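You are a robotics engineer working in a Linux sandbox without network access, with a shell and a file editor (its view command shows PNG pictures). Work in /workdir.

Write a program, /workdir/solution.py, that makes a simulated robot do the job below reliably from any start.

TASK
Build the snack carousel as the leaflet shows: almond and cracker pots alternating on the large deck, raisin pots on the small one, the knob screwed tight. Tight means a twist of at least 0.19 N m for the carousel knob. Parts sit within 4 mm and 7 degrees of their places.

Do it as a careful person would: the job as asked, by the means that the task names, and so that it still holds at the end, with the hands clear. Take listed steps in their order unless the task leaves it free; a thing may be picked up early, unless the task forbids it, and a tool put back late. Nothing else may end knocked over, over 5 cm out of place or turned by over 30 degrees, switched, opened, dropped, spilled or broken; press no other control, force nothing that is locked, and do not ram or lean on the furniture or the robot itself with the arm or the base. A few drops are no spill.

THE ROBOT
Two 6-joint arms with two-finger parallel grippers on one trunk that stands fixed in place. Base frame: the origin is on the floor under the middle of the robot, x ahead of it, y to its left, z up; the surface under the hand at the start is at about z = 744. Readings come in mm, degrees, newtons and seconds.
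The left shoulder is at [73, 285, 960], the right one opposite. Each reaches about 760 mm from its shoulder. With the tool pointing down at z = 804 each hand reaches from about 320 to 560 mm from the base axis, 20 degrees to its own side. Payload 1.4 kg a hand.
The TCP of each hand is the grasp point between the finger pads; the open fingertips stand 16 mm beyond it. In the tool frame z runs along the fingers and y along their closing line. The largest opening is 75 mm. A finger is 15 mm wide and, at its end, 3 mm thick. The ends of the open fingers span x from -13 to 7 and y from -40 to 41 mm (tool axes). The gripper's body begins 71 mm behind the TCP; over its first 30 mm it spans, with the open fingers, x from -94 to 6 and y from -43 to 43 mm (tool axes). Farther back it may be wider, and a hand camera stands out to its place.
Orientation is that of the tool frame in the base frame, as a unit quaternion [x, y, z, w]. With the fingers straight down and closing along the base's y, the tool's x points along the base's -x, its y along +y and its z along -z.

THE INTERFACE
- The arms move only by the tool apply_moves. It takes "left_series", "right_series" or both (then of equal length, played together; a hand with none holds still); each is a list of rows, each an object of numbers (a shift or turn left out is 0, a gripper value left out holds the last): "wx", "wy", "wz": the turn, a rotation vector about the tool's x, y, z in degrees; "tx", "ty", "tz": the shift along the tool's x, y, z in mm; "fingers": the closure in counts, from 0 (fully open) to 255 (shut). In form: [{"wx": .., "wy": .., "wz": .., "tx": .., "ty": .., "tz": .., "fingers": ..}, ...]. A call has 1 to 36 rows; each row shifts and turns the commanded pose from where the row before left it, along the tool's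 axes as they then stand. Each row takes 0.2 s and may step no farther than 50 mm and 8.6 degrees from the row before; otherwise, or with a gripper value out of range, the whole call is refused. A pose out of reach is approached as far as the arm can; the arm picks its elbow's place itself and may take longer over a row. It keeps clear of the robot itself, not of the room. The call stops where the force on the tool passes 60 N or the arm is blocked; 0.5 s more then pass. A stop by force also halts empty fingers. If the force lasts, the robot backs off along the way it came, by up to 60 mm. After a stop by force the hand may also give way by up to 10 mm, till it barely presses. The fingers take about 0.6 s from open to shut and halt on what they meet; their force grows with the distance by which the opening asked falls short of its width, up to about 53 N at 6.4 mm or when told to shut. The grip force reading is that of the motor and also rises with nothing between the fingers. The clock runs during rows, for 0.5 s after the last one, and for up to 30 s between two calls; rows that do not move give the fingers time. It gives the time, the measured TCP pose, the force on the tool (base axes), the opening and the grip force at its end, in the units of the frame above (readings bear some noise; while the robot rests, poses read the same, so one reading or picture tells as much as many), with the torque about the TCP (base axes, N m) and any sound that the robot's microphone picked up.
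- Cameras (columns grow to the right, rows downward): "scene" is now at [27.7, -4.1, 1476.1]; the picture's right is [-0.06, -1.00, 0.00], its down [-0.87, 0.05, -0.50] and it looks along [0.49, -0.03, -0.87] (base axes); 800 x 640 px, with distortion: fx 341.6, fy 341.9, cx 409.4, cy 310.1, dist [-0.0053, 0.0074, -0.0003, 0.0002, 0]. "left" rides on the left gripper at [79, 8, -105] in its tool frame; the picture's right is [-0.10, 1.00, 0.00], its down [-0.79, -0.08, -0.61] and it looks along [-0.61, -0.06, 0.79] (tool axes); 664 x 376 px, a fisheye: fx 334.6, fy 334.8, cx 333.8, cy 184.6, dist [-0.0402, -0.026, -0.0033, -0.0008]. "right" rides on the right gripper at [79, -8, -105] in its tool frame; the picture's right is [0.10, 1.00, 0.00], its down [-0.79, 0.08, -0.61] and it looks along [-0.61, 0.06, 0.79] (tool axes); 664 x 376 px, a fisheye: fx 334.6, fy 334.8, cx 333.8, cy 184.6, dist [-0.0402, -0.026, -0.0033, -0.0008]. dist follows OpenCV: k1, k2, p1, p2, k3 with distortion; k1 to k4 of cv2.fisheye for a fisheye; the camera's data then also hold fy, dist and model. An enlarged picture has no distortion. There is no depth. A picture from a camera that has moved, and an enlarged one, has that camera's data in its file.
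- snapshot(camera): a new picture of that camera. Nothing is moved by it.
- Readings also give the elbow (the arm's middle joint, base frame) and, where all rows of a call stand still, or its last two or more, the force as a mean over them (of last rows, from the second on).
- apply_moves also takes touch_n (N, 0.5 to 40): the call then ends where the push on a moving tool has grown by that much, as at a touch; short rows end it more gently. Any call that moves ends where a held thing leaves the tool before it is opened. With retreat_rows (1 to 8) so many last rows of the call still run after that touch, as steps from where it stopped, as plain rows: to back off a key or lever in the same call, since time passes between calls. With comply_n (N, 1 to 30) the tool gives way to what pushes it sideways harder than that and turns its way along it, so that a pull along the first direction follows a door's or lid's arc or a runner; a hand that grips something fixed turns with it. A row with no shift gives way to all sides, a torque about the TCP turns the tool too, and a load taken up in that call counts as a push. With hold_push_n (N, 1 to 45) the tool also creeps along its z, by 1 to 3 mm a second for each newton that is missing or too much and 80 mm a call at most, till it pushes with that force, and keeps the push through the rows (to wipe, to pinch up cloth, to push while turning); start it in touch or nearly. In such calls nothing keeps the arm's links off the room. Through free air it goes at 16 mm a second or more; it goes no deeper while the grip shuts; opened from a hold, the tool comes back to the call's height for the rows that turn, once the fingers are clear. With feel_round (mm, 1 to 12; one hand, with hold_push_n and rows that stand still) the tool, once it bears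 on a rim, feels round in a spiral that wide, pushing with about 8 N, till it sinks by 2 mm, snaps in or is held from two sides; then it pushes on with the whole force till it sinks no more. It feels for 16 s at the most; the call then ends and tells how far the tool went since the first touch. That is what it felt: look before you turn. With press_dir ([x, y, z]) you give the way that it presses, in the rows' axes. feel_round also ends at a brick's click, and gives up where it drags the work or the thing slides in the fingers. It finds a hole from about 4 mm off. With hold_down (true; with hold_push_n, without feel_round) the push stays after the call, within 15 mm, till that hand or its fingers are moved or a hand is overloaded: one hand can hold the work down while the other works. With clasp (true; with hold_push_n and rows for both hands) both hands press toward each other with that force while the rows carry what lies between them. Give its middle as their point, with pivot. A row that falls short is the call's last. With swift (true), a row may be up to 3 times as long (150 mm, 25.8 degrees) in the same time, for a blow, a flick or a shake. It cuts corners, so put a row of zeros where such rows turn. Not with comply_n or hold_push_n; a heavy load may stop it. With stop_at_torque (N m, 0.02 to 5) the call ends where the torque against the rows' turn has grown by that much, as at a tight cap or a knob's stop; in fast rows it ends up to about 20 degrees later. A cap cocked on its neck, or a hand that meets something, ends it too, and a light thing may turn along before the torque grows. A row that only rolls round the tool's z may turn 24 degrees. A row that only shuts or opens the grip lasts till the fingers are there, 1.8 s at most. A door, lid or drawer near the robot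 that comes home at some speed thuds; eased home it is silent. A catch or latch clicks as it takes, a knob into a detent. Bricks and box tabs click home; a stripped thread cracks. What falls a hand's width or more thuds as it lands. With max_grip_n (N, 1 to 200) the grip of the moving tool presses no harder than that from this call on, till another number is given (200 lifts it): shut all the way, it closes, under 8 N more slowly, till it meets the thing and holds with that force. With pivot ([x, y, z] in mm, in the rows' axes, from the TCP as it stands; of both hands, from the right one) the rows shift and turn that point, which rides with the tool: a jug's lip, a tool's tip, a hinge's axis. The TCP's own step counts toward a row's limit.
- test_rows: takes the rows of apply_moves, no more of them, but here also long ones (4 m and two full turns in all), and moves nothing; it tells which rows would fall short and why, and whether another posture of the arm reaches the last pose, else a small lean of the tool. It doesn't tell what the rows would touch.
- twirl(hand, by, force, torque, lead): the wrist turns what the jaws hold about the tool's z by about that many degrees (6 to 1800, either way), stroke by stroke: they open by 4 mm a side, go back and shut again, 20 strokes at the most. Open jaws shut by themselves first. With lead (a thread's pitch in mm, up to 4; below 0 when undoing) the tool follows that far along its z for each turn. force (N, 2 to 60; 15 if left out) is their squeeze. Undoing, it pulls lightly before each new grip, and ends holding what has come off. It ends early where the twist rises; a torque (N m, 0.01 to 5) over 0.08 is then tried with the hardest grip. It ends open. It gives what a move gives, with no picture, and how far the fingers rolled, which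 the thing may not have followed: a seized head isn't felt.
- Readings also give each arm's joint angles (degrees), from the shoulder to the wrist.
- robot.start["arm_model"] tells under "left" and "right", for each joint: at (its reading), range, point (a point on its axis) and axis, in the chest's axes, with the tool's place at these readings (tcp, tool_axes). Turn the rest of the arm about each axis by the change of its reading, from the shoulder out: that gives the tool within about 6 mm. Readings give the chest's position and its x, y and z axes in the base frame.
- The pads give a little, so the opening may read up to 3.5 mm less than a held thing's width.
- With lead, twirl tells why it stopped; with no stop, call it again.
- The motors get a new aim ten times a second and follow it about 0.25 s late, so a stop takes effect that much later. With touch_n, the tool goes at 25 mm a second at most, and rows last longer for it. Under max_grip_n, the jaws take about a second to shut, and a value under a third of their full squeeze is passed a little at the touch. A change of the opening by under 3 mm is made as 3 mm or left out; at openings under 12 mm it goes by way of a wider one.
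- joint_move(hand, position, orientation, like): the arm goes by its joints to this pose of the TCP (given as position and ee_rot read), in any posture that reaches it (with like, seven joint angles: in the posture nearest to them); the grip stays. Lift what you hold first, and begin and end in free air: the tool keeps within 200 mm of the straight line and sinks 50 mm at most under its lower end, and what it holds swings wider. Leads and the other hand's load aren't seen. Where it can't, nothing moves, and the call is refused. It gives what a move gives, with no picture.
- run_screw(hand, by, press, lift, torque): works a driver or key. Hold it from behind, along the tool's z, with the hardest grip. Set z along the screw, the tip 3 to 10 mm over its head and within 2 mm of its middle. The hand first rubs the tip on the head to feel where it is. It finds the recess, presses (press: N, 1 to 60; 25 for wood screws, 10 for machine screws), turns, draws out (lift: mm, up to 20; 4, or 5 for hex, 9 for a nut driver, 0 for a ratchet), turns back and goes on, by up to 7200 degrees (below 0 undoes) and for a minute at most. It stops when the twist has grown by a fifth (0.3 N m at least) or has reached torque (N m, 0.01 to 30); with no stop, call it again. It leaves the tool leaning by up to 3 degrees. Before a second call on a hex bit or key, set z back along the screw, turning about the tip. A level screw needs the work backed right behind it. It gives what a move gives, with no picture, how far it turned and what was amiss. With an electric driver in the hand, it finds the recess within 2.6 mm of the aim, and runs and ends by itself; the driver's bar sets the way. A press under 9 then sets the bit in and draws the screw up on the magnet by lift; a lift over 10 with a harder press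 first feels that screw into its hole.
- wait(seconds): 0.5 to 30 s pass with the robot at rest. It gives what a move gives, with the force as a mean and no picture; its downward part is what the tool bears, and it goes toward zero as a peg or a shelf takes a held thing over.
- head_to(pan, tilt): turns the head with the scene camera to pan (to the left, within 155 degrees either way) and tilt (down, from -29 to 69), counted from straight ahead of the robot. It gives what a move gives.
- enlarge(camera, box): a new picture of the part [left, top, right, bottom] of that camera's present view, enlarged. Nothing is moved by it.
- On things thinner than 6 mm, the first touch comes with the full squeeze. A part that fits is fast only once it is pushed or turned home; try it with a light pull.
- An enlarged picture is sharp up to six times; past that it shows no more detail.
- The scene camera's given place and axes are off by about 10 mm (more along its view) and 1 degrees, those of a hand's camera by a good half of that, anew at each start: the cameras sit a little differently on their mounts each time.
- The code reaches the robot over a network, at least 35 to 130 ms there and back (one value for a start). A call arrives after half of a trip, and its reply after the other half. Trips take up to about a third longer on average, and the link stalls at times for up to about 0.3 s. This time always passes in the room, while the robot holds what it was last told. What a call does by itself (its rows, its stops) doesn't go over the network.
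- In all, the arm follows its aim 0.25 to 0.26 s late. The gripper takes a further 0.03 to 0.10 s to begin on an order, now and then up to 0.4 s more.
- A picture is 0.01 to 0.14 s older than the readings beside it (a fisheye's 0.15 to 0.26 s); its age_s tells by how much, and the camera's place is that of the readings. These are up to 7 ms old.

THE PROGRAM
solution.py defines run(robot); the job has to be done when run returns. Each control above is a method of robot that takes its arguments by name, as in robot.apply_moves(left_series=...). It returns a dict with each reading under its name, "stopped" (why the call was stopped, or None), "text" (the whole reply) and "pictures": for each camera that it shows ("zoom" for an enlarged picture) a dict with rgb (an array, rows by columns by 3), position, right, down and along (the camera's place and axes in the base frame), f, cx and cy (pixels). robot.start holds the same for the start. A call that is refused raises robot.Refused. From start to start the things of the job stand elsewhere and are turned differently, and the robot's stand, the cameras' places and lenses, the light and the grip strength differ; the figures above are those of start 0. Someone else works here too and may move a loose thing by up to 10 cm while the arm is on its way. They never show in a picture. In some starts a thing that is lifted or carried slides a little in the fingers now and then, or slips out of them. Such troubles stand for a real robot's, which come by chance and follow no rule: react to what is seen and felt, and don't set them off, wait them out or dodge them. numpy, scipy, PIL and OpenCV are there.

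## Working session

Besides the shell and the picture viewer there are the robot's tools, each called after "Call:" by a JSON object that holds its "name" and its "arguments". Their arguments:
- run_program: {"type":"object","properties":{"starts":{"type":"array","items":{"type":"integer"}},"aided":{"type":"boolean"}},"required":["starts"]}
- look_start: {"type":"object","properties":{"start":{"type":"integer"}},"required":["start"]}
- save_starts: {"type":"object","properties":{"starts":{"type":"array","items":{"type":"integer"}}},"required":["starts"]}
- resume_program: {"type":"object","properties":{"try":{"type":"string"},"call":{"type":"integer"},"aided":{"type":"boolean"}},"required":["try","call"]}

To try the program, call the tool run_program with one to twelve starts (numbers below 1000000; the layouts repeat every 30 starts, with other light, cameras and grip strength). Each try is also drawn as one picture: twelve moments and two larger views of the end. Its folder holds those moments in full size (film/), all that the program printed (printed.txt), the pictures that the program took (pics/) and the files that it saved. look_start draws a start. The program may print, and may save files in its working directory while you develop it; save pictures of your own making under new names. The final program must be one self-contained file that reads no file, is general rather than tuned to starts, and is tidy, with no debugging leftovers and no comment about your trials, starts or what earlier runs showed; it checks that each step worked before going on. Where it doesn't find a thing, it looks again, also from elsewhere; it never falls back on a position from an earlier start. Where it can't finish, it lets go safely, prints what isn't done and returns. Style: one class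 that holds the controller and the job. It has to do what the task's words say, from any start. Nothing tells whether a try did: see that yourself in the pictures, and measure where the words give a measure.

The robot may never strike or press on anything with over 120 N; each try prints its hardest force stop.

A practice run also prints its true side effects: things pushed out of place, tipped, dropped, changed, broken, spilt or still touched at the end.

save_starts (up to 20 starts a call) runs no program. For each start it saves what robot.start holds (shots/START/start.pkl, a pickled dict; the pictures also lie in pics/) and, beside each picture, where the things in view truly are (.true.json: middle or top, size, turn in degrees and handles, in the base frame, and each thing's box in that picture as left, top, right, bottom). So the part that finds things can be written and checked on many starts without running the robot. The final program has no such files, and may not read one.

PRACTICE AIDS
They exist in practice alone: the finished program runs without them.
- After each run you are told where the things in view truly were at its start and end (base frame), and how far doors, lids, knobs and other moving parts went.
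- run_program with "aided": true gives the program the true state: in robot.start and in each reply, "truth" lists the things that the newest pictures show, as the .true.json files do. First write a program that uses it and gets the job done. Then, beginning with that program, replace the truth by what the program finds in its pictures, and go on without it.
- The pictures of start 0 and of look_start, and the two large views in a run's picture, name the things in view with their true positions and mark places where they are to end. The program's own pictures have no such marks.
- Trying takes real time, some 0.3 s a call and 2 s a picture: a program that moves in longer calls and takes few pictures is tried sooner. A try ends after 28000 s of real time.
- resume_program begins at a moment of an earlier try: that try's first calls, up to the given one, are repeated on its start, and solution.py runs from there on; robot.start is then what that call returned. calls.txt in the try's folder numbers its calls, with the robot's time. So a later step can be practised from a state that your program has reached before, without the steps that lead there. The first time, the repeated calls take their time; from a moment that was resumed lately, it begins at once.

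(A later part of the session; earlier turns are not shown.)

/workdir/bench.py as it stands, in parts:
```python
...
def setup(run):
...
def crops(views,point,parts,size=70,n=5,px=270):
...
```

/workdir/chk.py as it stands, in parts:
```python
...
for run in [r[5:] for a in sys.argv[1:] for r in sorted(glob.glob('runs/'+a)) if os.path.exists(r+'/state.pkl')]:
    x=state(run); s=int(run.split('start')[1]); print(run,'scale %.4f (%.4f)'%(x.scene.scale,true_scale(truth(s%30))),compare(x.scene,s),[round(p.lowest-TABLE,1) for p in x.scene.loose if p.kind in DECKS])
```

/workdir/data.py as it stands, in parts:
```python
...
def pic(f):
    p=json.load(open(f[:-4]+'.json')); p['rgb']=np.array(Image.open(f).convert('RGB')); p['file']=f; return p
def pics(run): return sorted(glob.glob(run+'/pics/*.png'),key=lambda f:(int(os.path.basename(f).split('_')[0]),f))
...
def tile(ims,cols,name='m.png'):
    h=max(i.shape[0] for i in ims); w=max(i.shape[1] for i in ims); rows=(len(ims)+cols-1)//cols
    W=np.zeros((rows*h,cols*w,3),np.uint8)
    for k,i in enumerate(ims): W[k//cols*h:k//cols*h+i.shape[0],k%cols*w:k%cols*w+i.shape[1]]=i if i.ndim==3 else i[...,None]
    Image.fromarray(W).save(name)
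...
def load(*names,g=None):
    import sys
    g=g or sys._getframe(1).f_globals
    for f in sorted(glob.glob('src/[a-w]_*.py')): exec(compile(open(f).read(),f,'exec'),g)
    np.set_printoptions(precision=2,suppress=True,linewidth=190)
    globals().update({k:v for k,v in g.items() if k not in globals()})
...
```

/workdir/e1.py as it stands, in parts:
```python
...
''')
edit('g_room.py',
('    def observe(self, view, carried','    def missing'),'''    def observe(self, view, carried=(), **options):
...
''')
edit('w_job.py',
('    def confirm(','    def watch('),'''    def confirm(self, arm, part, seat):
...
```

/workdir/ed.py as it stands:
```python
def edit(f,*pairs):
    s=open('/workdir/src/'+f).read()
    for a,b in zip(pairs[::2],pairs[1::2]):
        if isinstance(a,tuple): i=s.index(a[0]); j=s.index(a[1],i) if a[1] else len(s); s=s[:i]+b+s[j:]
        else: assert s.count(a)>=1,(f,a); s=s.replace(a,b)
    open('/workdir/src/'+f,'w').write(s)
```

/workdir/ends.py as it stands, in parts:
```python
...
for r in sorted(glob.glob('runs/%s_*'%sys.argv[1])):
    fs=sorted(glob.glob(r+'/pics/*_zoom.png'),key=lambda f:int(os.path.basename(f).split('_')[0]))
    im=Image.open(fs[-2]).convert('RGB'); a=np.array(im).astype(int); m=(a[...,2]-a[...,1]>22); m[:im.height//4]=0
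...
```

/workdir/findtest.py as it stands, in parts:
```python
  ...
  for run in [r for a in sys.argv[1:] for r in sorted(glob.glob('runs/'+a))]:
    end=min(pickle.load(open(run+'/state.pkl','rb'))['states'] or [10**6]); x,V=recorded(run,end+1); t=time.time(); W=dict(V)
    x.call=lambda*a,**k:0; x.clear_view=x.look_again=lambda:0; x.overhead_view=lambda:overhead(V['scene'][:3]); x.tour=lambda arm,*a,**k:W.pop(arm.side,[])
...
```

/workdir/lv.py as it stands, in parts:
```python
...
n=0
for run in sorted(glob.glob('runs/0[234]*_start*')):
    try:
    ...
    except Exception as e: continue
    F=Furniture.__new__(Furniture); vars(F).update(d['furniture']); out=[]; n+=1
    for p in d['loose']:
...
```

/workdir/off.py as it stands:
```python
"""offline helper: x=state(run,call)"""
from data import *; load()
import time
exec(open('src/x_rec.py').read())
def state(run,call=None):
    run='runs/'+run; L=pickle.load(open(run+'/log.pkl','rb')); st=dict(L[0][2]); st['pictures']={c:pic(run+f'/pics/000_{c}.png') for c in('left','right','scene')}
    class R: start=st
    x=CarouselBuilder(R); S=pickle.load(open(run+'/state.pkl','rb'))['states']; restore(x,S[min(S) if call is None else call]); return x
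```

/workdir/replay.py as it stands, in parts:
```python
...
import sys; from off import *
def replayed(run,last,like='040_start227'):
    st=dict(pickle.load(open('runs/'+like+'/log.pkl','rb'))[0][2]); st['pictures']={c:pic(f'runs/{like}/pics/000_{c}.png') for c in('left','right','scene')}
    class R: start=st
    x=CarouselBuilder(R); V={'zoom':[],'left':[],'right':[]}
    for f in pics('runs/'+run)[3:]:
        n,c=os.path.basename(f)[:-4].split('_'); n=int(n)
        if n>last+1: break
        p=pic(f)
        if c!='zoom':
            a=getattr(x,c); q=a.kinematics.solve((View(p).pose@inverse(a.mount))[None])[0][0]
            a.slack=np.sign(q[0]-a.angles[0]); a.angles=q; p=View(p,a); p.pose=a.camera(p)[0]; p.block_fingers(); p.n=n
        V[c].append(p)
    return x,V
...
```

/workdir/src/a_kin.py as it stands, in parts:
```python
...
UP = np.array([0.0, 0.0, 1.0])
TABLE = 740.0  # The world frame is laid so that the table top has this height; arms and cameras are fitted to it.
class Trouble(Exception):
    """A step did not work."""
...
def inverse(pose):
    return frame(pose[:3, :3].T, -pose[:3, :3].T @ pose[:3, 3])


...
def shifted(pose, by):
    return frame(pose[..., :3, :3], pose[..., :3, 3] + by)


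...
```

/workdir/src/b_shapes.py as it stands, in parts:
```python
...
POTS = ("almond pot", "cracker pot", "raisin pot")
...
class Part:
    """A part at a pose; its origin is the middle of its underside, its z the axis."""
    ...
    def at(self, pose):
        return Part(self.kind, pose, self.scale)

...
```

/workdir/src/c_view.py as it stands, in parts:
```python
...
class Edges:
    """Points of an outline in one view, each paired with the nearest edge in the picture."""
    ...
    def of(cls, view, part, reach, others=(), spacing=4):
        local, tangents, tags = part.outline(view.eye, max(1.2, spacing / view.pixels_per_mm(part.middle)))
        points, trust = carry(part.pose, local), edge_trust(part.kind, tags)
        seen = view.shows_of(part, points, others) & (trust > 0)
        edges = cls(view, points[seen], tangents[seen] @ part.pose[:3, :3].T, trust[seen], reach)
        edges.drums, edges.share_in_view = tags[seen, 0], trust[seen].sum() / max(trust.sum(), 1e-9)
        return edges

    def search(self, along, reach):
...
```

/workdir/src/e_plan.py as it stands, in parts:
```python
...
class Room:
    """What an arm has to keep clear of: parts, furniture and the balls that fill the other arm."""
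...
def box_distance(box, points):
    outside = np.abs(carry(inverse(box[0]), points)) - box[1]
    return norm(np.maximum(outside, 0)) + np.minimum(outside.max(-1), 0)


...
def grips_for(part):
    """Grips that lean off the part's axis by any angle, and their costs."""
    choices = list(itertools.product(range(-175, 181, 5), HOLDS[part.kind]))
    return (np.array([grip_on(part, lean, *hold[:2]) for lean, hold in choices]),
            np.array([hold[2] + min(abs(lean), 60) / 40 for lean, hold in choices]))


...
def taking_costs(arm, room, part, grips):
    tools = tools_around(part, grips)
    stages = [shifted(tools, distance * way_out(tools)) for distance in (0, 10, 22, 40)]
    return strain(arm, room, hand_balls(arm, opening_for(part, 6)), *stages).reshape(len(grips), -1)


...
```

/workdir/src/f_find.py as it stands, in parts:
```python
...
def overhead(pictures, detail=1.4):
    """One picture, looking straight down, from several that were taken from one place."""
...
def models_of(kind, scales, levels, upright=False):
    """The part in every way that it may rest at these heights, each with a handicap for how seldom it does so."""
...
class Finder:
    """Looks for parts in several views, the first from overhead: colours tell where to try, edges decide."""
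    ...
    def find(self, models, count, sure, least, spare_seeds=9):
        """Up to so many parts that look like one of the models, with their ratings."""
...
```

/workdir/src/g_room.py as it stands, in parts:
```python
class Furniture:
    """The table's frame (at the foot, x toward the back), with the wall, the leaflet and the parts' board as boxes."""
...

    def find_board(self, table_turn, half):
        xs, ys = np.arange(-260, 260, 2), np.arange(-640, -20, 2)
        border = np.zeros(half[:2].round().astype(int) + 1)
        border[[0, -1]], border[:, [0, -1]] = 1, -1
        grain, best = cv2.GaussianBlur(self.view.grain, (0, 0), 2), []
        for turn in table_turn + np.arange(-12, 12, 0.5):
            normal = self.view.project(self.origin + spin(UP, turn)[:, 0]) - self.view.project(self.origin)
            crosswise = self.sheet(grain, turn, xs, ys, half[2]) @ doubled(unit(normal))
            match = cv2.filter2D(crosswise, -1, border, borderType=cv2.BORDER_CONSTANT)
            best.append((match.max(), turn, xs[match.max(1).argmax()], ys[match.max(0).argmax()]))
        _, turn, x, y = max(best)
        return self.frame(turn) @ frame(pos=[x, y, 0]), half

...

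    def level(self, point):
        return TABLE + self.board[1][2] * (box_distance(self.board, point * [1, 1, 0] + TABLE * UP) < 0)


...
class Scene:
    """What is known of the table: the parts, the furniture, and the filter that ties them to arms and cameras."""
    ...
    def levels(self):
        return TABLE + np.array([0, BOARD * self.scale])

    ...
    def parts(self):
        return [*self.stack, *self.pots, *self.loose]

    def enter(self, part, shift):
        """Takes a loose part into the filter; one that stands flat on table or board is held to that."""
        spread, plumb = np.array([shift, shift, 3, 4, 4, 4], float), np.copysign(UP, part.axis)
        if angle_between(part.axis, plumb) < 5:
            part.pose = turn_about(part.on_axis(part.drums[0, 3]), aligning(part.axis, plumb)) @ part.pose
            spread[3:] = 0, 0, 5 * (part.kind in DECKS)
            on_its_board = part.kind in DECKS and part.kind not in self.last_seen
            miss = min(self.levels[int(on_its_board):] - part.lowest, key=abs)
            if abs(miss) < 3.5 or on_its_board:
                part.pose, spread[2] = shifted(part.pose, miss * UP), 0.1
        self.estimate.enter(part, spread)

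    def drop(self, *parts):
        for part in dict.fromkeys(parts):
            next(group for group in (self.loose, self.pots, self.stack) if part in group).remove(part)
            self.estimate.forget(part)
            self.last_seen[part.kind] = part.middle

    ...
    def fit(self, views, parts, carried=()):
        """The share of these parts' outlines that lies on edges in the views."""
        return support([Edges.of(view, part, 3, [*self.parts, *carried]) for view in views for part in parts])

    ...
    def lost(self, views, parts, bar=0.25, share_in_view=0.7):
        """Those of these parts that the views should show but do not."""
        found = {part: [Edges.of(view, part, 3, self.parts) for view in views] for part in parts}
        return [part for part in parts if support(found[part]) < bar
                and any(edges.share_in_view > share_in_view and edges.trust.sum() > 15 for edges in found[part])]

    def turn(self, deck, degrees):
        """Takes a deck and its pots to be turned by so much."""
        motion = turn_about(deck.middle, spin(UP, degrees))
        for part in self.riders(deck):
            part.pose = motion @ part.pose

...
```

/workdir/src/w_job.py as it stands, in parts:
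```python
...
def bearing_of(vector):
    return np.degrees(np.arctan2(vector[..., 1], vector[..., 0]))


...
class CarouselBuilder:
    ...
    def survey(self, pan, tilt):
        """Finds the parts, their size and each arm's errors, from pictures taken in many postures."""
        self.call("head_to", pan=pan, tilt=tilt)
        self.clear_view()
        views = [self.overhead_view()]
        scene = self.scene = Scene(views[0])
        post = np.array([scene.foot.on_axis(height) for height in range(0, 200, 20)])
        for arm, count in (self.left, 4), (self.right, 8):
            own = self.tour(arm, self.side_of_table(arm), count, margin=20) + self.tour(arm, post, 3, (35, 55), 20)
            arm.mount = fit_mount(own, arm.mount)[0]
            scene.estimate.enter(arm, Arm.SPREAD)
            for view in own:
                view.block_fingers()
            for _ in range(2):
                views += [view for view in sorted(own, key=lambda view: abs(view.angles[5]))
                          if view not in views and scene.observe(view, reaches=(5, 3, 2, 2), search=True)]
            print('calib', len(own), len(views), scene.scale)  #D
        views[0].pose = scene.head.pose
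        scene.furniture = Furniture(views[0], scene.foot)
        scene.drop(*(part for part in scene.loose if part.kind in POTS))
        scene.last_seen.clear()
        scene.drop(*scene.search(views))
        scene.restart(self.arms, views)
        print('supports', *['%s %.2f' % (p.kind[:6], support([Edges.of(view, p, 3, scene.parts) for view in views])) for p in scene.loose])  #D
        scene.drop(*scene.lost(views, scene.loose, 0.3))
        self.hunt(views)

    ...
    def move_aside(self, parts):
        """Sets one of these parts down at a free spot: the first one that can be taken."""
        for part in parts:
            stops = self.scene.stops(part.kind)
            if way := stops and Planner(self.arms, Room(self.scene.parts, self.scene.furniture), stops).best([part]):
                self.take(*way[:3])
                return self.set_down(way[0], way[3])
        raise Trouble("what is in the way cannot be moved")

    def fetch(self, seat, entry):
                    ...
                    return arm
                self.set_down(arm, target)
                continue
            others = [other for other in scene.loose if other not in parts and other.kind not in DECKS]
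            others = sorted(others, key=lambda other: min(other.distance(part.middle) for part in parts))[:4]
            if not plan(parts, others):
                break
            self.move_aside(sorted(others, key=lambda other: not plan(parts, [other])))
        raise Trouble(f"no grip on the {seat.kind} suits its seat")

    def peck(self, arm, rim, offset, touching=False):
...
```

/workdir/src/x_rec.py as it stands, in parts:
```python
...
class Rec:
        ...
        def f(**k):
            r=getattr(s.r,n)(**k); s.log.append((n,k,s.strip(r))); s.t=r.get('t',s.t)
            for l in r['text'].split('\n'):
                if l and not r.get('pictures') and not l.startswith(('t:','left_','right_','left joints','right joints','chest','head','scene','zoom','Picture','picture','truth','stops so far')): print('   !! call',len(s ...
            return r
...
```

```bash
cd /workdir && export OMP_NUM_THREADS=1 OPENBLAS_NUM_THREADS=1 && cat > t227b.py <<'EOF'
import sys; from replay import *
import off
for run in '039_start227','040_start227':
    x,V=replayed(run,62); W={k:list(v) for k,v in V.items()}
    def tour(arm,points,count,*a,**k):
        out=W[arm.side][:count]; del W[arm.side][:count]; return out
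    obs=Scene.observe
    def observe(S,view,*a,**k):
        ok=obs(S,view,*a,**k); print(getattr(view,'n',0),ok,'fit %.2f'%S.fit([view],S.parts),'scale %.4f'%S.scale,np.array([p.lowest-749.5 for p in S.loose if p.kind in POTS]),' '.join('%s %.2f'%(p.kind[:5],S.fit([view],[p])) for p in S.parts if Edges.of(view,p,0,S.parts).trust.sum()>8)); return ok
    Scene.observe=observe
    class Stop(Exception): pass
    def stop(*a): raise Stop
    srch=Scene.search; Scene.search=stop
    x.call=lambda*a,**k:0; x.clear_view=lambda:0; x.overhead_view=lambda:overhead(V['zoom'][:3]); x.tour=tour
    try: x.survey(0,57)
    except Stop: pass
    Scene.observe=obs
    for a in x.arms: print(a.errors)
    print(x.scene.head.pose[:3,3])
EOF
python3 t227b.py
```

```text
  find foot 0.60/0*
  find large deck 0.90/0*
  find small deck 0.84/0*
0 True fit 0.78 scale 1.0908 [] foot 0.86 large 0.69 small 0.92
  find raisin pot 1.02/0* 1.00/0* 0.50/0 0.59/0
  find cracker pot 0.97/0* 0.96/0* 0.97/0*
  find almond pot 0.85/0 0.83/0 0.74/0 0.57/0 0.53/0
0 True fit 0.81 scale 1.0858 [ -9.3 -10.2  -9.2  -8.6  -9.1] foot 0.86 large 0.69 small 0.92 raisi 0.91 raisi 0.88 crack 0.90 crack 0.87 crack 0.89
31 True fit 0.83 scale 1.0876 [ -9.6 -11.   -7.   -6.7  -8. ] foot 0.70 raisi 0.64 raisi 0.74 crack 0.84 crack 0.86 crack 0.83
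19 True fit 0.82 scale 1.0741 [ -9.3 -10.9  -6.9  -6.6  -7.9] foot 0.78 large 0.82 small 0.80
34 True fit 0.82 scale 1.0621 [ -9.4 -11.   -6.8  -6.6  -7.9] foot 0.79 large 0.70 crack 0.86 crack 0.86 crack 0.82
16 True fit 0.85 scale 1.0582 [ -9.4 -11.   -6.8  -6.6  -7.9] large 0.80 small 0.92
27 True fit 0.81 scale 1.0584 [-7.8 -9.7 -5.8 -5.5 -6.7] foot 0.76 raisi 0.60 crack 0.82 crack 0.80 crack 0.84
12 True fit 0.87 scale 1.0578 [ -8.  -10.   -5.9  -5.6  -6.9] foot 0.83 large 0.87 small 0.61
23 True fit 0.78 scale 1.0562 [-7.8 -9.9 -5.9 -5.5 -6.9] foot 0.74 large 0.78
calib 7 8 1.056209540001997
54 True fit 0.90 scale 1.0564 [-7.5 -9.6 -5.7 -5.3 -6.6] foot 0.88 raisi 0.86 crack 0.85 crack 0.84
50 True fit 0.88 scale 1.0566 [-7.2 -9.3 -5.5 -5.1 -6.3] foot 0.81 large 0.74 crack 0.88 crack 0.82 crack 0.83
57 True fit 0.87 scale 1.0559 [-7.1 -9.2 -5.4 -5.  -6.2] foot 0.90 crack 0.78
47 True fit 0.92 scale 1.0549 [-7.1 -7.6 -5.4 -5.1 -6.1] raisi 0.86 raisi 0.91
61 True fit 0.83 scale 1.0547 [-7.  -7.6 -5.4 -5.1 -6.1] raisi 0.83
43 True fit 0.81 scale 1.0550 [-7.1 -7.4 -5.4 -5.1 -6.2] raisi 0.81
40 True fit 0.90 scale 1.0559 [-6.5 -7.  -5.4 -5.  -5.9] raisi 0.88 crack 0.88 crack 0.84
calib 7 15 1.0559079300719014
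[  0.8  -3.6 -15.3   0.4  -1.1   0.    0.1  -0.2   0.5  -0.5  -1.    4.4   0.   -0.2   0.9   1.1  -0.1   0.1   0.5  -0.5   0.2  -0.1  -0.1]
[ 15.8  -9.3 -12.1   0.2  -0.9  -0.1  -0.2   0.7   0.2   3.9   0.6   2.5   0.1  -0.2   0.9   1.3  -0.1   0.1  -0.1   0.1   0.2   0.2   0. ]
[  37.9   -1.1 1464.5]
  find foot 0.60/0*
  find large deck 0.90/0*
  find small deck 0.84/0*
0 True fit 0.77 scale 1.0912 [] foot 0.86 large 0.68 small 0.91
  find raisin pot 1.02/0* 1.00/0* 0.58/0
  find cracker pot 0.97/0* 0.96/0* 0.97/0*
  find almond pot 0.86/0 0.83/0 0.72/0 0.50/0 0.56/0 0.55/0
0 True fit 0.81 scale 1.0816 [-2.1 -2.  -2.4 -1.9 -2.4] foot 0.85 large 0.69 small 0.92 raisi 0.89 raisi 0.86 crack 0.89 crack 0.89 crack 0.89
31 True fit 0.84 scale 1.0828 [-2.5 -2.3 -2.2 -2.4 -1.8] foot 0.73 raisi 0.66 raisi 0.75 crack 0.84 crack 0.86 crack 0.83
19 True fit 0.82 scale 1.0874 [-2.8 -2.9 -2.6 -2.5 -2.2] foot 0.80 large 0.83 small 0.79
34 True fit 0.82 scale 1.0599 [-3.9 -4.1 -3.1 -3.  -3.1] foot 0.84 large 0.61 crack 0.85 crack 0.86 crack 0.82
15 True fit 0.85 scale 1.0617 [-4.2 -4.4 -3.2 -3.2 -3.2] large 0.80 small 0.91
27 True fit 0.83 scale 1.0619 [-4.3 -4.4 -3.3 -3.2 -3.4] foot 0.80 raisi 0.59 crack 0.83 crack 0.80 crack 0.84
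12 True fit 0.86 scale 1.0606 [-4.6 -4.8 -3.5 -3.4 -3.7] foot 0.82 large 0.86 small 0.59
23 True fit 0.79 scale 1.0589 [-4.5 -4.8 -3.5 -3.3 -3.7] foot 0.76 large 0.79
calib 7 8 1.0589284223389708
54 True fit 0.90 scale 1.0590 [-4.2 -4.6 -3.4 -3.2 -3.6] foot 0.89 raisi 0.86 crack 0.56 crack 0.86 crack 0.82
50 True fit 0.90 scale 1.0591 [-4.2 -4.6 -3.4 -3.2 -3.5] foot 0.83 large 0.77 crack 0.89 crack 0.86 crack 0.83
57 True fit 0.87 scale 1.0586 [-4.1 -4.6 -3.4 -3.2 -3.5] foot 0.89 crack 0.79
47 True fit 0.92 scale 1.0579 [-4.2 -4.1 -3.4 -3.3 -3.5] raisi 0.85 raisi 0.91
61 True fit 0.83 scale 1.0575 [-4.2 -4.  -3.4 -3.3 -3.5] raisi 0.83
43 True fit 0.81 scale 1.0577 [-4.3 -3.9 -3.4 -3.3 -3.5] raisi 0.81
40 True fit 0.91 scale 1.0584 [-3.9 -3.6 -3.4 -3.2 -3.3] raisi 0.88 crack 0.91 crack 0.85
calib 7 15 1.0584245025352594
[ -0.4  -2.1 -11.7   0.5  -0.6   0.    0.   -0.3   0.9  -1.   -1.2   4.4   0.   -0.2   0.8   1.   -0.1   0.4   0.3  -0.8   0.3  -0.1  -0.1]
[ 15.3  -8.4 -10.1  -0.2  -1.   -0.1  -0.2   0.6   0.2   4.    0.5   2.5   0.1  -0.2   1.    1.3  -0.1   0.   -0.1  -0.    0.3   0.2   0. ]
[  35.8   -0.9 1467.2]
```

```bash
cd /workdir && export OMP_NUM_THREADS=1 OPENBLAS_NUM_THREADS=1 && cat > lv2.py <<'EOF'
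import sys; from replay import *
from findtest import recorded
rows=[]
for run in sorted(glob.glob('runs/0[234]*_start*')):
    try:
        S=pickle.load(open(run+'/state.pkl','rb'))['states']; d=S[min(S)]
        if len(d['stack'])>1: continue
    except Exception as e: continue
    F=Furniture.__new__(Furniture); vars(F).update(d['furniture']); B=inverse(F.pose)@F.board[0]
    P=[Part(*p) for p in d['loose']]; up=[p for p in P if p.kind in POTS and p.tilt<3]
    s=int(run.split('start')[1]); rows.append((s%30,run[5:],B[0,3],B[1,3],bearing_of(B[:3,0]),d['scale'],sum(p.lowest>745 for p in up),len(up)))
for r in sorted(rows): print('%2d %-14s %6.1f %6.1f %5.1f scale %.3f on board %d/%d'%r)
x,V=replayed('039_start227',9); top=overhead(V['zoom'][:3]); S=Scene(top); F=S.furniture; B=inverse(F.pose)@F.board[0]; print(B[:3,3],bearing_of(B[:3,0]),F.board[1],bearing_of(F.pose[:3,0]))
EOF
python3 lv2.py
```

```text
 0 021_start60     -20.0 -322.0  -0.0 scale 0.949 on board 7/7
 1 027_start121    -16.0 -324.0   0.0 scale 1.001 on board 8/8
 1 028_start121    -16.0 -324.0   0.0 scale 1.002 on board 8/8
 2 027_start122    -34.2 -334.3  -5.5 scale 0.960 on board 5/6
 3 027_start123    -16.0 -324.0   0.0 scale 0.944 on board 6/7
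 4 027_start124    -18.8 -323.8  -0.5 scale 0.993 on board 8/8
 5 024_start35     -16.0 -322.0   0.0 scale 1.021 on board 7/8
 5 033_start155    -16.0 -322.0   0.0 scale 1.021 on board 7/7
 6 020_start36     -18.8 -325.8  -0.5 scale 0.951 on board 4/5
 6 021_start66     -18.0 -322.0   0.0 scale 0.946 on board 5/5
 6 024_start96     -18.0 -324.0   0.0 scale 0.948 on board 5/5
 7 027_start127     -9.4 -328.4   1.5 scale 0.961 on board 6/8
 8 028_start128     -9.0 -314.5   2.0 scale 0.956 on board 6/6
 9 028_start129    -18.8 -323.8  -0.5 scale 1.055 on board 8/8
10 021_start70     -15.6 -319.8  -1.0 scale 0.952 on board 5/7
10 024_start40     -14.8 -317.9  -0.5 scale 0.954 on board 5/7
10 031_start40     -14.8 -319.9  -0.5 scale 0.953 on board 5/7
10 033_start160    -15.6 -319.8  -1.0 scale 0.950 on board 5/8
10 033_start70     -14.8 -319.9  -0.5 scale 0.956 on board 5/7
10 038_start220    -15.6 -319.8  -1.0 scale 0.955 on board 5/7
10 040_start250    -17.6 -319.7  -1.0 scale 0.952 on board 5/7
11 028_start131    -20.0 -342.4   1.0 scale 1.013 on board 6/6
12 028_start132    -21.7 -323.7  -1.0 scale 0.993 on board 7/7
13 020_start43     -21.5 -326.7   1.5 scale 1.022 on board 6/6
13 028_start133    -21.5 -324.7   1.5 scale 1.028 on board 5/5
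13 033_start163    -20.3 -326.4   1.0 scale 1.027 on board 6/6
14 028_start134    -18.8 -323.8  -0.5 scale 0.978 on board 6/7
14 033_start164    -16.0 -324.0   0.0 scale 0.978 on board 6/7
15 028_start135    -37.1 -330.2  -4.0 scale 0.939 on board 7/8
16 020_start46     -18.8 -325.8  -0.5 scale 1.013 on board 8/8
16 021_start76     -20.0 -324.0   0.0 scale 1.005 on board 6/8
17 029_start137    -17.2 -324.2   0.5 scale 1.058 on board 6/7
17 040_start227    -15.2 -324.1   0.5 scale 1.055 on board 8/8
18 029_start138     -1.1 -330.7  -4.0 scale 0.969 on board 5/5
19 024_start49     -12.4 -337.1   3.0 scale 1.071 on board 8/8
19 027_start139    -11.6 -335.3   3.5 scale 1.061 on board 8/8
19 033_start199    -12.4 -337.1   3.0 scale 1.068 on board 8/8
20 021_start80     -18.8 -323.8  -0.5 scale 1.075 on board 6/6
20 024_start110    -17.3 -379.9  -0.5 scale 1.079 on board 6/6
20 027_start140    -20.0 -324.0  -0.0 scale 1.077 on board 5/5
20 038_start230    -18.0 -324.0  -0.0 scale 1.077 on board 6/6
21 029_start141    -18.8 -323.8  -0.5 scale 0.971 on board 5/6
21 031_start171    -18.0 -324.0   0.0 scale 0.971 on board 5/6
21 033_start201    -20.8 -323.8  -0.5 scale 0.972 on board 5/6
22 024_start82     -18.8 -323.8  -0.5 scale 1.063 on board 6/6
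22 033_start142    -18.0 -324.0  -0.0 scale 1.063 on board 6/6
23 021_start83     -18.0 -328.0  -0.0 scale 0.995 on board 5/6
23 024_start113    -18.0 -326.0   0.0 scale 0.993 on board 6/7
23 027_start143    -16.0 -328.0   0.0 scale 0.993 on board 6/7
24 029_start144    -28.0 -346.5   1.0 scale 0.973 on board 6/7
24 038_start234    -28.0 -346.5   1.0 scale 0.972 on board 6/7
25 029_start145    -18.8 -323.8  -0.5 scale 0.955 on board 5/6
26 021_start86     -98.8 -323.1  -0.5 scale 1.022 on board 7/7
27 020_start57     -18.8 -323.8  -0.5 scale 0.955 on board 4/4
27 029_start147    -17.2 -324.2   0.5 scale 0.954 on board 4/4
28 029_start148    -27.8 -329.6  -1.0 scale 0.981 on board 4/6
29 029_start149    -13.2 -324.1   0.5 scale 1.024 on board 8/8
29 038_start239    -20.0 -324.0   0.0 scale 1.028 on board 8/9
  find foot 0.60/0*
  find large deck 0.90/0*
  find small deck 0.84/0*
  find raisin pot 1.02/0* 1.00/0* 0.50/0 0.59/0
  find cracker pot 0.97/0* 0.96/0* 0.97/0*
  find almond pot 0.85/0 0.83/0 0.74/0 0.57/0 0.53/0
[-140.45 -407.24    0.  ] 0.4999999999999999 [115.5 214.5   9.9] -1.0
```

```bash
cd /workdir && export OMP_NUM_THREADS=1 OPENBLAS_NUM_THREADS=1; cat > t250.py <<'EOF'
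from bench import *
x,views,T=setup('040_start250'); S=x.scene; c=[p for p in S.loose if p.kind=='collar'][0]; t=[t for t in T if t['kind']=='collar'][0]
print(c.middle,c.axis,t['at'])
ims=crops(views,c.middle,[],30)+crops(views,c.middle,[c],30)
S.drop(c); print(S.search(views)); c2=S.loose[-1]; print(c2.middle,c2.axis,c2.lowest,S.fit(views,[c2]))
ims+=crops(views,c.middle,[c2],30)
tile(ims,5)
G,C=grips_for(c2)
for dz in 0,2,4,6: print(dz,taking_costs(x.right,Room(S.parts[:-1],S.furniture),c2.at(shifted(c2.pose,dz*UP)),G).min())
EOF
python3 t250.py
```

```text
[ 488.8 -509.4  745. ] [-0.6 -0.   0.8] [ 484.3 -505.3  752.1]
  find collar 1.06/36*
[]
[ 484.  -504.3  752.9] [-0.6 -0.   0.8] 741.1847795399975 0.9225675455953987
0 0.9191067533489723
2 0.7953261042369535
4 0.7331516663271477
6 0.643828892372265
```

View /workdir/m.png

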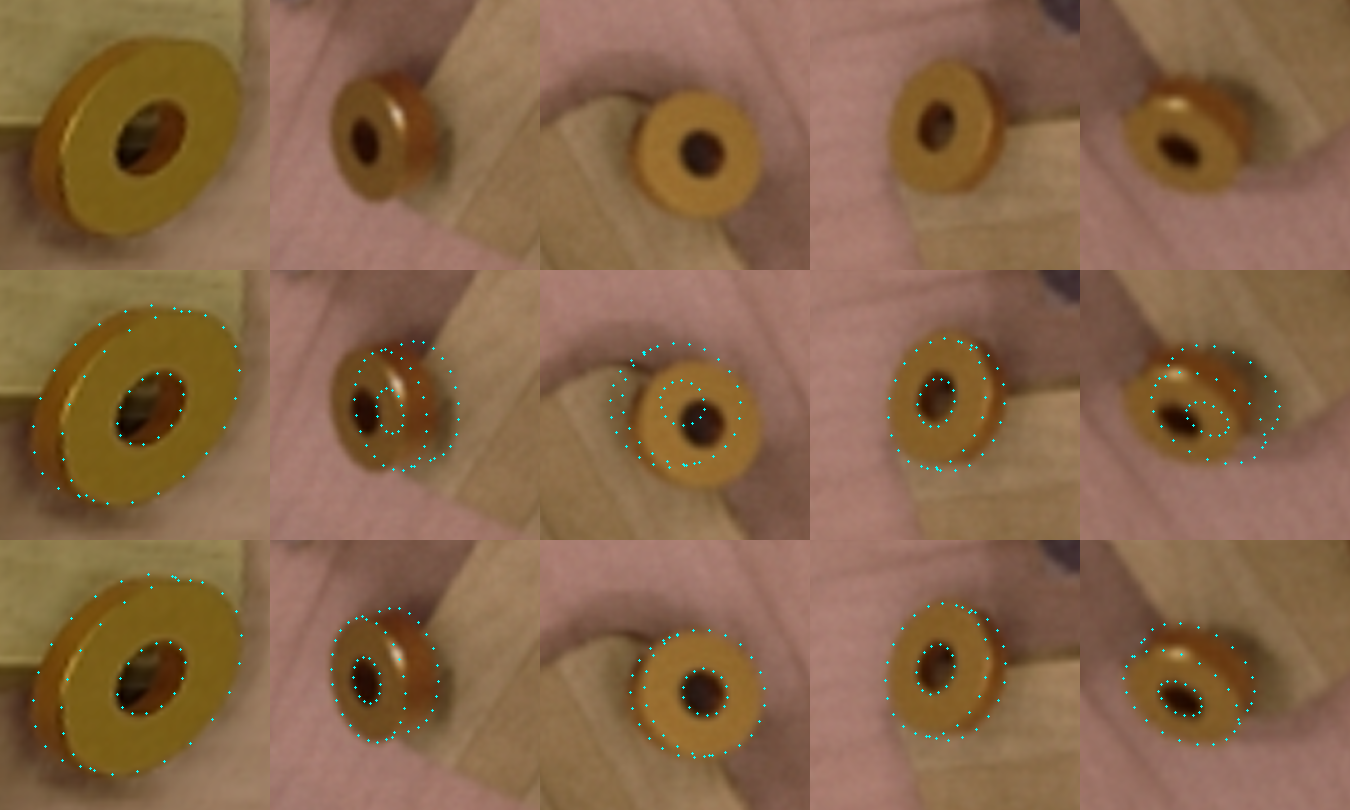

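```bash
cd /workdir && export OMP_NUM_THREADS=1 OPENBLAS_NUM_THREADS=1 && cat ed.py && cat > e2.py <<'EOF'
from ed import edit
edit('g_room.py',
'''    def level(self, point):
        return TABLE + self.board[1][2] * (box_distance(self.board, point * [1, 1, 0] + TABLE * UP) < 0)
''','''    def level(self, point, margin=0):
        """The board's height if the point is over it by this margin, else the table's."""
        return TABLE + self.board[1][2] * (box_distance(self.board, point * [1, 1, 0] + TABLE * UP) < -margin)
''',
'''            miss = min(self.levels[int(on_its_board):] - part.lowest, key=abs)
            if abs(miss) < 3.5 or on_its_board:
''','''            floor = self.levels[1] if on_its_board else self.furniture.level(part.middle, 7)
            miss = min(self.levels[self.levels > floor - 3] - part.lowest, key=abs)
            if abs(miss) < 3.5 or on_its_board or part.lowest < floor:
''',
'''    def turn(self, deck, degrees):
''','''    def sunk(self):
        """The loose parts that seem to reach into the table, and so are measured wrongly."""
        return [part for part in self.loose if part.lowest < TABLE - 3]

    def turn(self, deck, degrees):
''')
edit('w_job.py',
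'''        scene.drop(*scene.lost(views, scene.loose, 0.3))
''','''        scene.drop(*scene.lost(views, scene.loose, 0.3), *scene.sunk())
''',
'''        raise Trouble("what is in the way cannot be moved")
''','''        self.scene.drop(*parts)
        raise Trouble("what is in the way cannot be moved; it is to be measured anew")
''',
'''        raise Trouble(f"no grip on the {seat.kind} suits its seat")
''','''        scene.drop(*(part for part in scene.loose if part.kind == seat.kind))
        raise Trouble(f"no grip on the {seat.kind} suits its seat; it is to be measured anew")
''')
EOF
python3 e2.py && time python3 replay.py 039_start227 83
```

```text
def edit(f,*pairs):
    s=open('/workdir/src/'+f).read()
    for a,b in zip(pairs[::2],pairs[1::2]):
        if isinstance(a,tuple): i=s.index(a[0]); j=s.index(a[1],i) if a[1] else len(s); s=s[:i]+b+s[j:]
        else: assert s.count(a)>=1,(f,a); s=s.replace(a,b)
    open('/workdir/src/'+f,'w').write(s)
  find foot 0.60/0*
  find large deck 0.90/0*
  find small deck 0.84/0*
  find raisin pot 1.02/0* 1.00/0* 0.50/0 0.59/0
  find cracker pot 0.97/0* 0.96/0* 0.97/0*
  find almond pot 0.85/0 0.83/0 0.74/0 0.57/0 0.53/0
calib 7 8 1.056209540001997
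calib 11 19 1.0559559325700416
  find raisin pot 0.88/0* 0.85/0 0.77/90 0.83/38 0.83/6 0.59/97
  find cracker pot 1.05/0* 0.94/6* 1.07/0*
  find almond pot 0.86/7 0.91/0* 0.81/0 0.57/171 0.76/0
  find bearing 0.86/0
  find long spacer 0.89/0*
  find short spacer 0.91/0*
  find knob 0.72/0 0.52/0
  find collar 0.88/1*
  find raisin pot 0.85/0* 0.77/90* 0.83/38 0.59/97
  find almond pot 0.86/7* 0.81/0* 0.57/171 0.56/173 0.55/172
  find bearing 0.93/0*
  find knob 0.72/0*
supports large  0.82 small  0.64 raisin 0.81 cracke 0.81 cracke 0.78 cracke 0.80 almond 0.72 long s 0.85 short  0.89 collar 0.83 bearin 0.83
  find raisin pot 1.16/0* 1.02/90*
  find almond pot 0.95/0* 0.80/0 0.51/178 0.60/174
  find almond pot 
  find knob 0.88/0*
  find almond pot 0.80/0* 0.60/174
039_start227 scale 1.058154190766366 foot [467.3  21.5 740.5] 0.0 levels [740.  749.5]
 board [ 452.4 -302.   740.1] 0.5 [110.9 205.9   9.5] wall -597 front -187 turn 0.0
   large deck [353.5 234.7 769.5] tilt 0 lowest 749.4 level 740.0
   small deck [462.7 480.1 767.4] tilt 0 lowest 749.5 level 740.0
   raisin pot [ 454.5 -305.2  773.8] tilt 0 lowest 749.5 level 749.5
   cracker pot [ 435.  -135.6  781.1] tilt 0 lowest 749.4 level 749.5
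   cracker pot [ 538.8 -297.7  781. ] tilt 0 lowest 749.0 level 749.5
   cracker pot [ 535.  -195.1  781.1] tilt 0 lowest 749.4 level 749.5
   almond pot [ 453.9 -222.4  781.2] tilt 0 lowest 749.4 level 749.5
   long spacer [ 364.3 -206.5  770.7] tilt 0 lowest 749.6 level 749.5
   short spacer [ 358.6 -111.1  759. ] tilt 0 lowest 749.5 level 749.5
   collar [ 374.  -413.9  754.6] tilt 0 lowest 749.6 level 749.5
   bearing [ 353.  -167.4  755.9] tilt 0 lowest 749.5 level 749.5
   raisin pot [ 560.6 -503.8  773.9] tilt 0 lowest 749.5 level 749.5
   raisin pot [ 293.2 -350.2  760.7] tilt 90 lowest 739.5 level 740.0
   almond pot [ 533.5 -387.8  781.3] tilt 0 lowest 749.5 level 749.5
   knob [ 441.1 -476.6  770.7] tilt 0 lowest 749.5 level 749.5
   almond pot [ 538.3 -102.8  781.3] tilt 0 lowest 749.5 level 749.5
real	2m16.869s
user	2m15.577s
sys	0m1.269s
```

```bash
cd /workdir && export OMP_NUM_THREADS=1 OPENBLAS_NUM_THREADS=1 && cat > e2.py <<'EOF'
from ed import edit
edit('g_room.py',
'''    def find_board(self, table_turn, half):
        xs, ys = np.arange(-260, 260, 2), np.arange(-640, -20, 2)
''','''    def find_board(self, table_turn, half):
        """The board as a box. Its middle is sought about midway between foot and wall."""
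        xs, ys = np.arange(-260, 260, 2), np.arange(-640, -20, 2)
        midway = np.outer((xs > -65) & (xs < 30), (ys > -374) & (ys < -280))
''',
'''            match = cv2.filter2D(crosswise, -1, border, borderType=cv2.BORDER_CONSTANT)
''','''            match = np.where(midway, cv2.filter2D(crosswise, -1, border, borderType=cv2.BORDER_CONSTANT), -np.inf)
''')
EOF
python3 e2.py && cat > fb.py <<'EOF'
"""first-stage furniture over all stored runs (pictures only)"""
import sys,builtins; from off import *
import off
off.print=lambda*a,**k:0
seen=set()
for run in sorted(glob.glob('runs/0[234]*_start*'))[::-1]:
    s=int(run.split('start')[1]); Z=[f for f in pics(run) if f.endswith('zoom.png')][:3]
    if s in seen or len(Z)<3 or int(os.path.basename(Z[0])[:3])>10: continue
    seen.add(s); view=overhead([pic(f) for f in Z])
    foot=list(Finder([view],[],lambda p:np.abs(p[...,1])<300).find(models_of('foot',np.arange(.86,1.18,.02),[TABLE]),1,.55,.45).items())
    if not foot: print(run,'NO FOOT'); continue
    foot,r=foot[0]; F=Furniture(view,foot); B=inverse(F.pose)@F.board[0]; L=inverse(F.pose)@F.boxes[0][0]
    print('%2d %3d foot %.2f s%.2f board %4.0f %4.0f %4.1f wall %d front %d turn %4.1f leaflet %4.0f %4.0f %4.1f'%(s%30,s,r,foot.scale,B[0,3],B[1,3],bearing_of(B[:3,0]),F.wall,F.front,bearing_of(F.pose[:3,0]),L[0,3],L[1,3],bearing_of(L[:3,0])),flush=True)
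EOF
time timeout 560 python3 fb.py > mk/fb.txt; sort -n mk/fb.txt
```

```text
 0  60 foot 0.65 s0.98 board  -14 -330  1.0 wall -611 front -190 turn  3.5 leaflet  255   27  1.5
 0 150 foot 0.71 s0.98 board  -19 -330 -0.5 wall -603 front -190 turn  4.5 leaflet  254   26  0.5
 0 210 foot 0.72 s0.92 board  -19 -312 -0.5 wall -579 front -180 turn  4.5 leaflet  246   11  0.5
 1 121 foot 0.68 s0.98 board  -12 -318  0.0 wall -595 front -183 turn -4.0 leaflet  257   -5  0.5
 1 211 foot 0.71 s1.02 board  -17 -328 -0.5 wall -600 front -190 turn -3.5 leaflet  261    4 -0.5
 2 122 foot 0.72 s0.94 board  -36 -328 -6.0 wall -593 front -182 turn  6.5 leaflet  250   21 -3.5
 2 212 foot 0.67 s0.96 board  -29 -331 -5.0 wall -592 front -187 turn  4.0 leaflet  255   32 -2.5
 3 123 foot 0.74 s0.94 board  -21 -320 -0.5 wall -589 front -185 turn  3.5 leaflet  260   23 -1.5
 3 213 foot 0.70 s0.92 board  -16 -316 -0.0 wall -585 front -183 turn  2.0 leaflet  259   66 -0.5
 4 124 foot 0.63 s1.00 board  -24 -320 -1.0 wall -595 front -186 turn -2.5 leaflet  254   18 -2.0
 4 214 foot 0.67 s0.98 board  -14 -314  0.0 wall -585 front -186 turn -4.0 leaflet  253   20 -0.5
 5  35 foot 0.73 s1.00 board  -18 -316  0.0 wall -586 front -181 turn -7.0 leaflet  249  -19 -0.0
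 5 155 foot 0.69 s1.02 board  -19 -320 -0.5 wall -591 front -184 turn -6.0 leaflet  252  -14 -0.0
 5 215 foot 0.65 s1.02 board  -24 -321 -1.5 wall -593 front -183 turn -5.0 leaflet  250  -18 -1.0
 6  36 foot 0.69 s0.96 board  -13 -326  0.5 wall -605 front -190 turn -1.5 leaflet  260    2  0.5
 6  66 foot 0.67 s0.98 board  -15 -332  0.5 wall -615 front -195 turn -2.0 leaflet  265   10  0.5
 6  96 foot 0.57 s0.98 board   -6 -334  2.0 wall -623 front -196 turn -2.5 leaflet  263    8  2.5
 6 156 foot 0.67 s0.94 board  -15 -320  0.5 wall -595 front -185 turn -1.0 leaflet  258    1  0.5
 6 216 foot 0.61 s0.96 board  -23 -326 -0.5 wall -600 front -189 turn -1.0 leaflet  259   -3 -1.0
 7 127 foot 0.66 s0.96 board   -9 -326  2.0 wall -598 front -186 turn  4.5 leaflet  260  -42 -0.5
 7 217 foot 0.72 s0.96 board  -11 -325  2.0 wall -594 front -187 turn  3.5 leaflet  260  -42 -1.0
 8 128 foot 0.70 s0.96 board  -10 -313  2.5 wall -598 front -189 turn -1.0 leaflet  261  -10 -0.5
 8 218 foot 0.66 s0.98 board   -2 -321  4.0 wall -612 front -202 turn -1.5 leaflet  268  -10  1.0
 9 129 foot 0.63 s1.04 board  -21 -316 -0.5 wall -581 front -183 turn  4.0 leaflet  256   -4 -0.5
 9 219 foot 0.70 s1.04 board  -15 -318  0.5 wall -592 front -185 turn  5.0 leaflet  258    0  0.5
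10  40 foot 0.72 s0.96 board  -12 -324  0.0 wall -605 front -200 turn  0.0 leaflet  247   -1  0.5
10  70 foot 0.69 s0.96 board  -10 -320  0.0 wall -599 front -200 turn  1.0 leaflet  247    1  0.5
10 160 foot 0.69 s0.96 board  -15 -318 -0.5 wall -593 front -187 turn  0.0 leaflet  246    0  0.0
10 220 foot 0.73 s0.96 board  -20 -316 -1.0 wall -591 front -187 turn  1.5 leaflet  244   -2 -0.5
10 250 foot 0.68 s0.92 board  -15 -306 -1.0 wall -573 front -180 turn  1.0 leaflet  241    6 -0.5
11 131 foot 0.76 s1.04 board  -23 -348  0.5 wall -611 front -189 turn -5.0 leaflet  254   29 -0.5
11 221 foot 0.65 s1.02 board  -18 -346  1.0 wall -604 front -188 turn -6.0 leaflet  254   27 -0.5
12  42 foot 0.60 s1.00 board  -22 -318 -1.0 wall -588 front -184 turn -2.0 leaflet  254   28 -3.0
12 132 foot 0.65 s1.02 board  -14 -332  0.0 wall -617 front -189 turn -2.0 leaflet  256   33 -1.5
12 222 foot 0.78 s1.00 board  -19 -322 -0.5 wall -598 front -185 turn -2.0 leaflet  252   26 -2.5
13  43 foot 0.69 s1.04 board  -17 -331  1.5 wall -609 front -189 turn -3.5 leaflet  248   49  1.0
13 133 foot 0.67 s1.06 board  -14 -337  2.0 wall -618 front -199 turn -2.5 leaflet  253   48  2.0
13 163 foot 0.67 s1.02 board  -23 -320  0.5 wall -587 front -185 turn -1.5 leaflet  246   47 -0.0
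13 223 foot 0.71 s1.04 board  -19 -329  1.5 wall -604 front -188 turn -1.5 leaflet  250   49  0.5
14 134 foot 0.71 s1.00 board  -16 -334 -0.0 wall -616 front -190 turn  2.5 leaflet  258   61  1.5
14 164 foot 0.69 s1.02 board  -16 -338 -0.0 wall -624 front -193 turn  1.5 leaflet  260   48  1.5
14 224 foot 0.66 s1.02 board   -5 -338  1.5 wall -628 front -191 turn  0.0 leaflet  260   70  3.5
15 135 foot 0.71 s0.94 board  -34 -329 -3.5 wall -595 front -184 turn  2.5 leaflet  256   -3  0.0
15 225 foot 0.71 s0.96 board  -32 -335 -3.5 wall -602 front -189 turn  1.0 leaflet  261   -2  0.0
16  46 foot 0.61 s1.04 board  -19 -332 -0.5 wall -606 front -192 turn  4.5 leaflet  263    8 -0.5
16  76 foot 0.64 s1.00 board  -15 -318  0.5 wall -589 front -184 turn  5.0 leaflet  257   -0 -0.0
16 136 foot 0.63 s0.98 board  -19 -310 -0.5 wall -573 front -181 turn  3.0 leaflet  255   -5 -0.5
16 226 foot 0.67 s1.00 board  -19 -318 -0.5 wall -585 front -184 turn  4.5 leaflet  257   -0 -0.5
17 137 foot 0.69 s1.06 board  -15 -322  0.5 wall -596 front -186 turn  0.5 leaflet  262  -53 -0.5
17 227 foot 0.60 s1.10 board   -7 -338  1.5 wall -630 front -189 turn -1.0 leaflet  273  -41  2.0
18 138 foot 0.73 s0.98 board   -2 -333 -4.5 wall -598 front -187 turn  6.5 leaflet  261   54  0.5
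18 228 foot 0.72 s0.98 board    4 -327 -3.5 wall -593 front -187 turn  6.0 leaflet  260   59  1.5
19  49 foot 0.63 s1.08 board   -7 -343  3.5 wall -608 front -188 turn  7.5 leaflet  255   13 -0.5
19 139 foot 0.59 s1.06 board  -13 -333  3.0 wall -578 front -185 turn  6.5 leaflet  253   13 -1.5
19 169 foot 0.67 s1.02 board  -12 -323  2.5 wall -574 front -178 turn  7.0 leaflet  246   -1 -1.5
19 199 foot 0.71 s1.06 board  -11 -333  3.0 wall -592 front -184 turn  6.0 leaflet  251   11 -1.0
19 229 foot 0.62 s1.06 board  -16 -327  2.5 wall -584 front -184 turn  8.0 leaflet  251    9 -2.0
20  50 foot 0.71 s1.08 board  -20 -322 -0.0 wall -597 front -188 turn  2.0 leaflet  257   -1 -0.5
20  80 foot 0.62 s1.06 board  -19 -318 -0.5 wall -586 front -186 turn  1.5 leaflet  256   -0 -0.5
20 110 foot 0.62 s1.12 board  -17 -328  0.5 wall -607 front -195 turn  0.5 leaflet  265   11 -0.0
20 140 foot 0.67 s1.10 board  -13 -328  0.5 wall -608 front -202 turn  0.5 leaflet  261    7  1.0
20 170 foot 0.62 s1.10 board  -12 -328  1.0 wall -606 front -210 turn  1.5 leaflet  261    3  1.0
20 230 foot 0.67 s1.06 board  -19 -314 -0.5 wall -581 front -184 turn  1.0 leaflet  255   -4 -0.5
20 260 foot 0.64 s1.06 board  -18 -366  0.0 wall -581 front -184 turn  1.0 leaflet  256   -2  0.0
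21 141 foot 0.64 s0.98 board  -21 -324 -0.5 wall -588 front -186 turn -5.5 leaflet  258  -34 -1.5
21 171 foot 0.70 s0.98 board  -19 -326 -0.5 wall -602 front -188 turn -6.0 leaflet  259  -35 -2.0
21 201 foot 0.62 s1.00 board  -15 -334  0.5 wall -625 front -192 turn -4.5 leaflet  264  -30 -0.5
22  52 foot 0.65 s1.04 board  -15 -318  0.5 wall -589 front -182 turn  0.5 leaflet  255   -5  0.5
22  82 foot 0.63 s1.08 board  -14 -330  0.0 wall -611 front -191 turn  0.0 leaflet  262    6  1.0
22 142 foot 0.67 s1.06 board  -19 -322 -0.5 wall -596 front -186 turn  1.0 leaflet  258   -1 -0.5
23  53 foot 0.65 s0.98 board  -21 -322 -0.5 wall -594 front -185 turn  3.0 leaflet  252   -0  2.0
23  83 foot 0.70 s1.00 board  -18 -328  0.0 wall -606 front -190 turn  3.0 leaflet  257    7  2.5
23 113 foot 0.67 s1.02 board  -21 -334 -0.5 wall -604 front -192 turn  1.5 leaflet  258    9  2.0
23 143 foot 0.69 s0.98 board  -22 -320 -1.0 wall -590 front -183 turn  4.0 leaflet  250   -5  2.0
23 173 foot 0.65 s0.98 board  -16 -324  0.0 wall -601 front -185 turn  3.5 leaflet  252   -1  2.5
24  54 foot 0.66 s1.00 board  -32 -353  1.0 wall -603 front -207 turn  6.0 leaflet  247   17 -1.0
24 144 foot 0.69 s1.00 board  -25 -357  1.5 wall -617 front -202 turn  4.5 leaflet  246   20  0.5
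24 234 foot 0.68 s1.02 board  -28 -363  1.0 wall -626 front -197 turn  4.5 leaflet  251   27 -0.0
25 145 foot 0.70 s0.96 board  -19 -324 -0.5 wall -598 front -197 turn -4.5 leaflet  251    8 -0.5
26  56 foot 0.66 s1.02 board  -20 -322 -0.0 wall -599 front -199 turn  6.5 leaflet  255    6 -0.5
26  86 foot 0.67 s1.02 board  -16 -324 -0.0 wall -606 front -189 turn  6.0 leaflet  259    8  0.5
26 146 foot 0.68 s1.06 board  -13 -328  0.5 wall -614 front -195 turn  5.5 leaflet  260   17  1.0
27  57 foot 0.73 s0.94 board  -13 -320  0.5 wall -594 front -185 turn -2.0 leaflet  261  -20 -1.0
27 147 foot 0.65 s0.98 board  -13 -330  0.5 wall -611 front -192 turn -2.0 leaflet  265  -23 -0.5
28 148 foot 0.72 s0.96 board  -26 -322 -1.0 wall -586 front -181 turn  5.0 leaflet  251  -12 -2.0
29 149 foot 0.61 s1.04 board  -10 -328  1.0 wall -617 front -189 turn -6.0 leaflet  257   -2  3.0
29 239 foot 0.71 s1.06 board  -12 -330  1.0 wall -615 front -193 turn -6.5 leaflet  257   -2  2.5
real	2m3.863s
user	2m5.209s
sys	0m3.205s
```

```bash
cd /workdir && export OMP_NUM_THREADS=1 OPENBLAS_NUM_THREADS=1 && cat > e2.py <<'EOF'
from ed import edit
edit('g_room.py',
'''        midway = np.outer((xs > -65) & (xs < 30), (ys > -374) & (ys < -280))
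''','''        midway = np.exp(-(np.hypot(xs[:, None] + 18, ys - 0.545 * self.wall) / 85) ** 2)
''',
'''np.where(midway, cv2.filter2D(crosswise, -1, border, borderType=cv2.BORDER_CONSTANT), -np.inf)''',
'''midway * cv2.filter2D(crosswise, -1, border, borderType=cv2.BORDER_CONSTANT)''')
EOF
python3 e2.py && python3 fb.py > mk/fb2.txt; paste <(sort -n mk/fb.txt | awk '{print $1,$2,$7,$8,$9}') <(sort -n mk/fb2.txt | awk '{print $7,$8,$9}') | awk '($3-$6)^2+($4-$7)^2>9'; python3 replay.py 039_start227 83 | grep -v find
```

```text
20 260 -18 -366 0.0	-18 -314 0.0
calib 7 8 1.0587130285842914
calib 11 19 1.0571301423722745
supports large  0.82 small  0.67 raisin 0.85 raisin 0.78 raisin 0.80 cracke 0.83 cracke 0.83 cracke 0.83 almond 0.72 almond 0.76 long s 0.88 short  0.90 knob 0.80 collar 0.88 bearin 0.84
039_start227 scale 1.057450488379448 foot [466.3  22.4 740.5] 0.0 levels [740.  749.5]
 board [ 451.6 -301.9  740.1] 0.5 [111.  206.1   9.5] wall -599 front -187 turn 0.0
   large deck [352.4 235.5 769.5] tilt 0 lowest 749.4 level 740.0
   small deck [461.4 480.9 767.4] tilt 0 lowest 749.4 level 740.0
   raisin pot [ 453.7 -304.5  773.8] tilt 0 lowest 749.4 level 749.5
   raisin pot [ 559.5 -503.3  773.2] tilt 0 lowest 748.8 level 749.5
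   raisin pot [ 292.2 -349.4  761. ] tilt 90 lowest 739.7 level 740.0
   cracker pot [ 434.1 -134.8  781.1] tilt 0 lowest 749.4 level 749.5
   cracker pot [ 537.9 -296.7  781.2] tilt 0 lowest 749.5 level 749.5
   cracker pot [ 534.1 -194.3  781.1] tilt 0 lowest 749.4 level 749.5
   almond pot [ 531.1 -386.9  781.1] tilt 0 lowest 749.4 level 749.5
   almond pot [ 453.  -221.6  781.2] tilt 0 lowest 749.4 level 749.5
   long spacer [ 363.4 -205.8  770.7] tilt 0 lowest 749.6 level 749.5
   short spacer [ 357.6 -110.3  759. ] tilt 0 lowest 749.5 level 749.5
   knob [ 440.2 -476.2  770.8] tilt 0 lowest 749.6 level 749.5
   collar [ 373.1 -413.3  754.5] tilt 0 lowest 749.6 level 749.5
   bearing [ 352.1 -166.7  755.8] tilt 0 lowest 749.5 level 749.5
   almond pot [ 537.  -101.9  781.2] tilt 0 lowest 749.5 level 749.5
```

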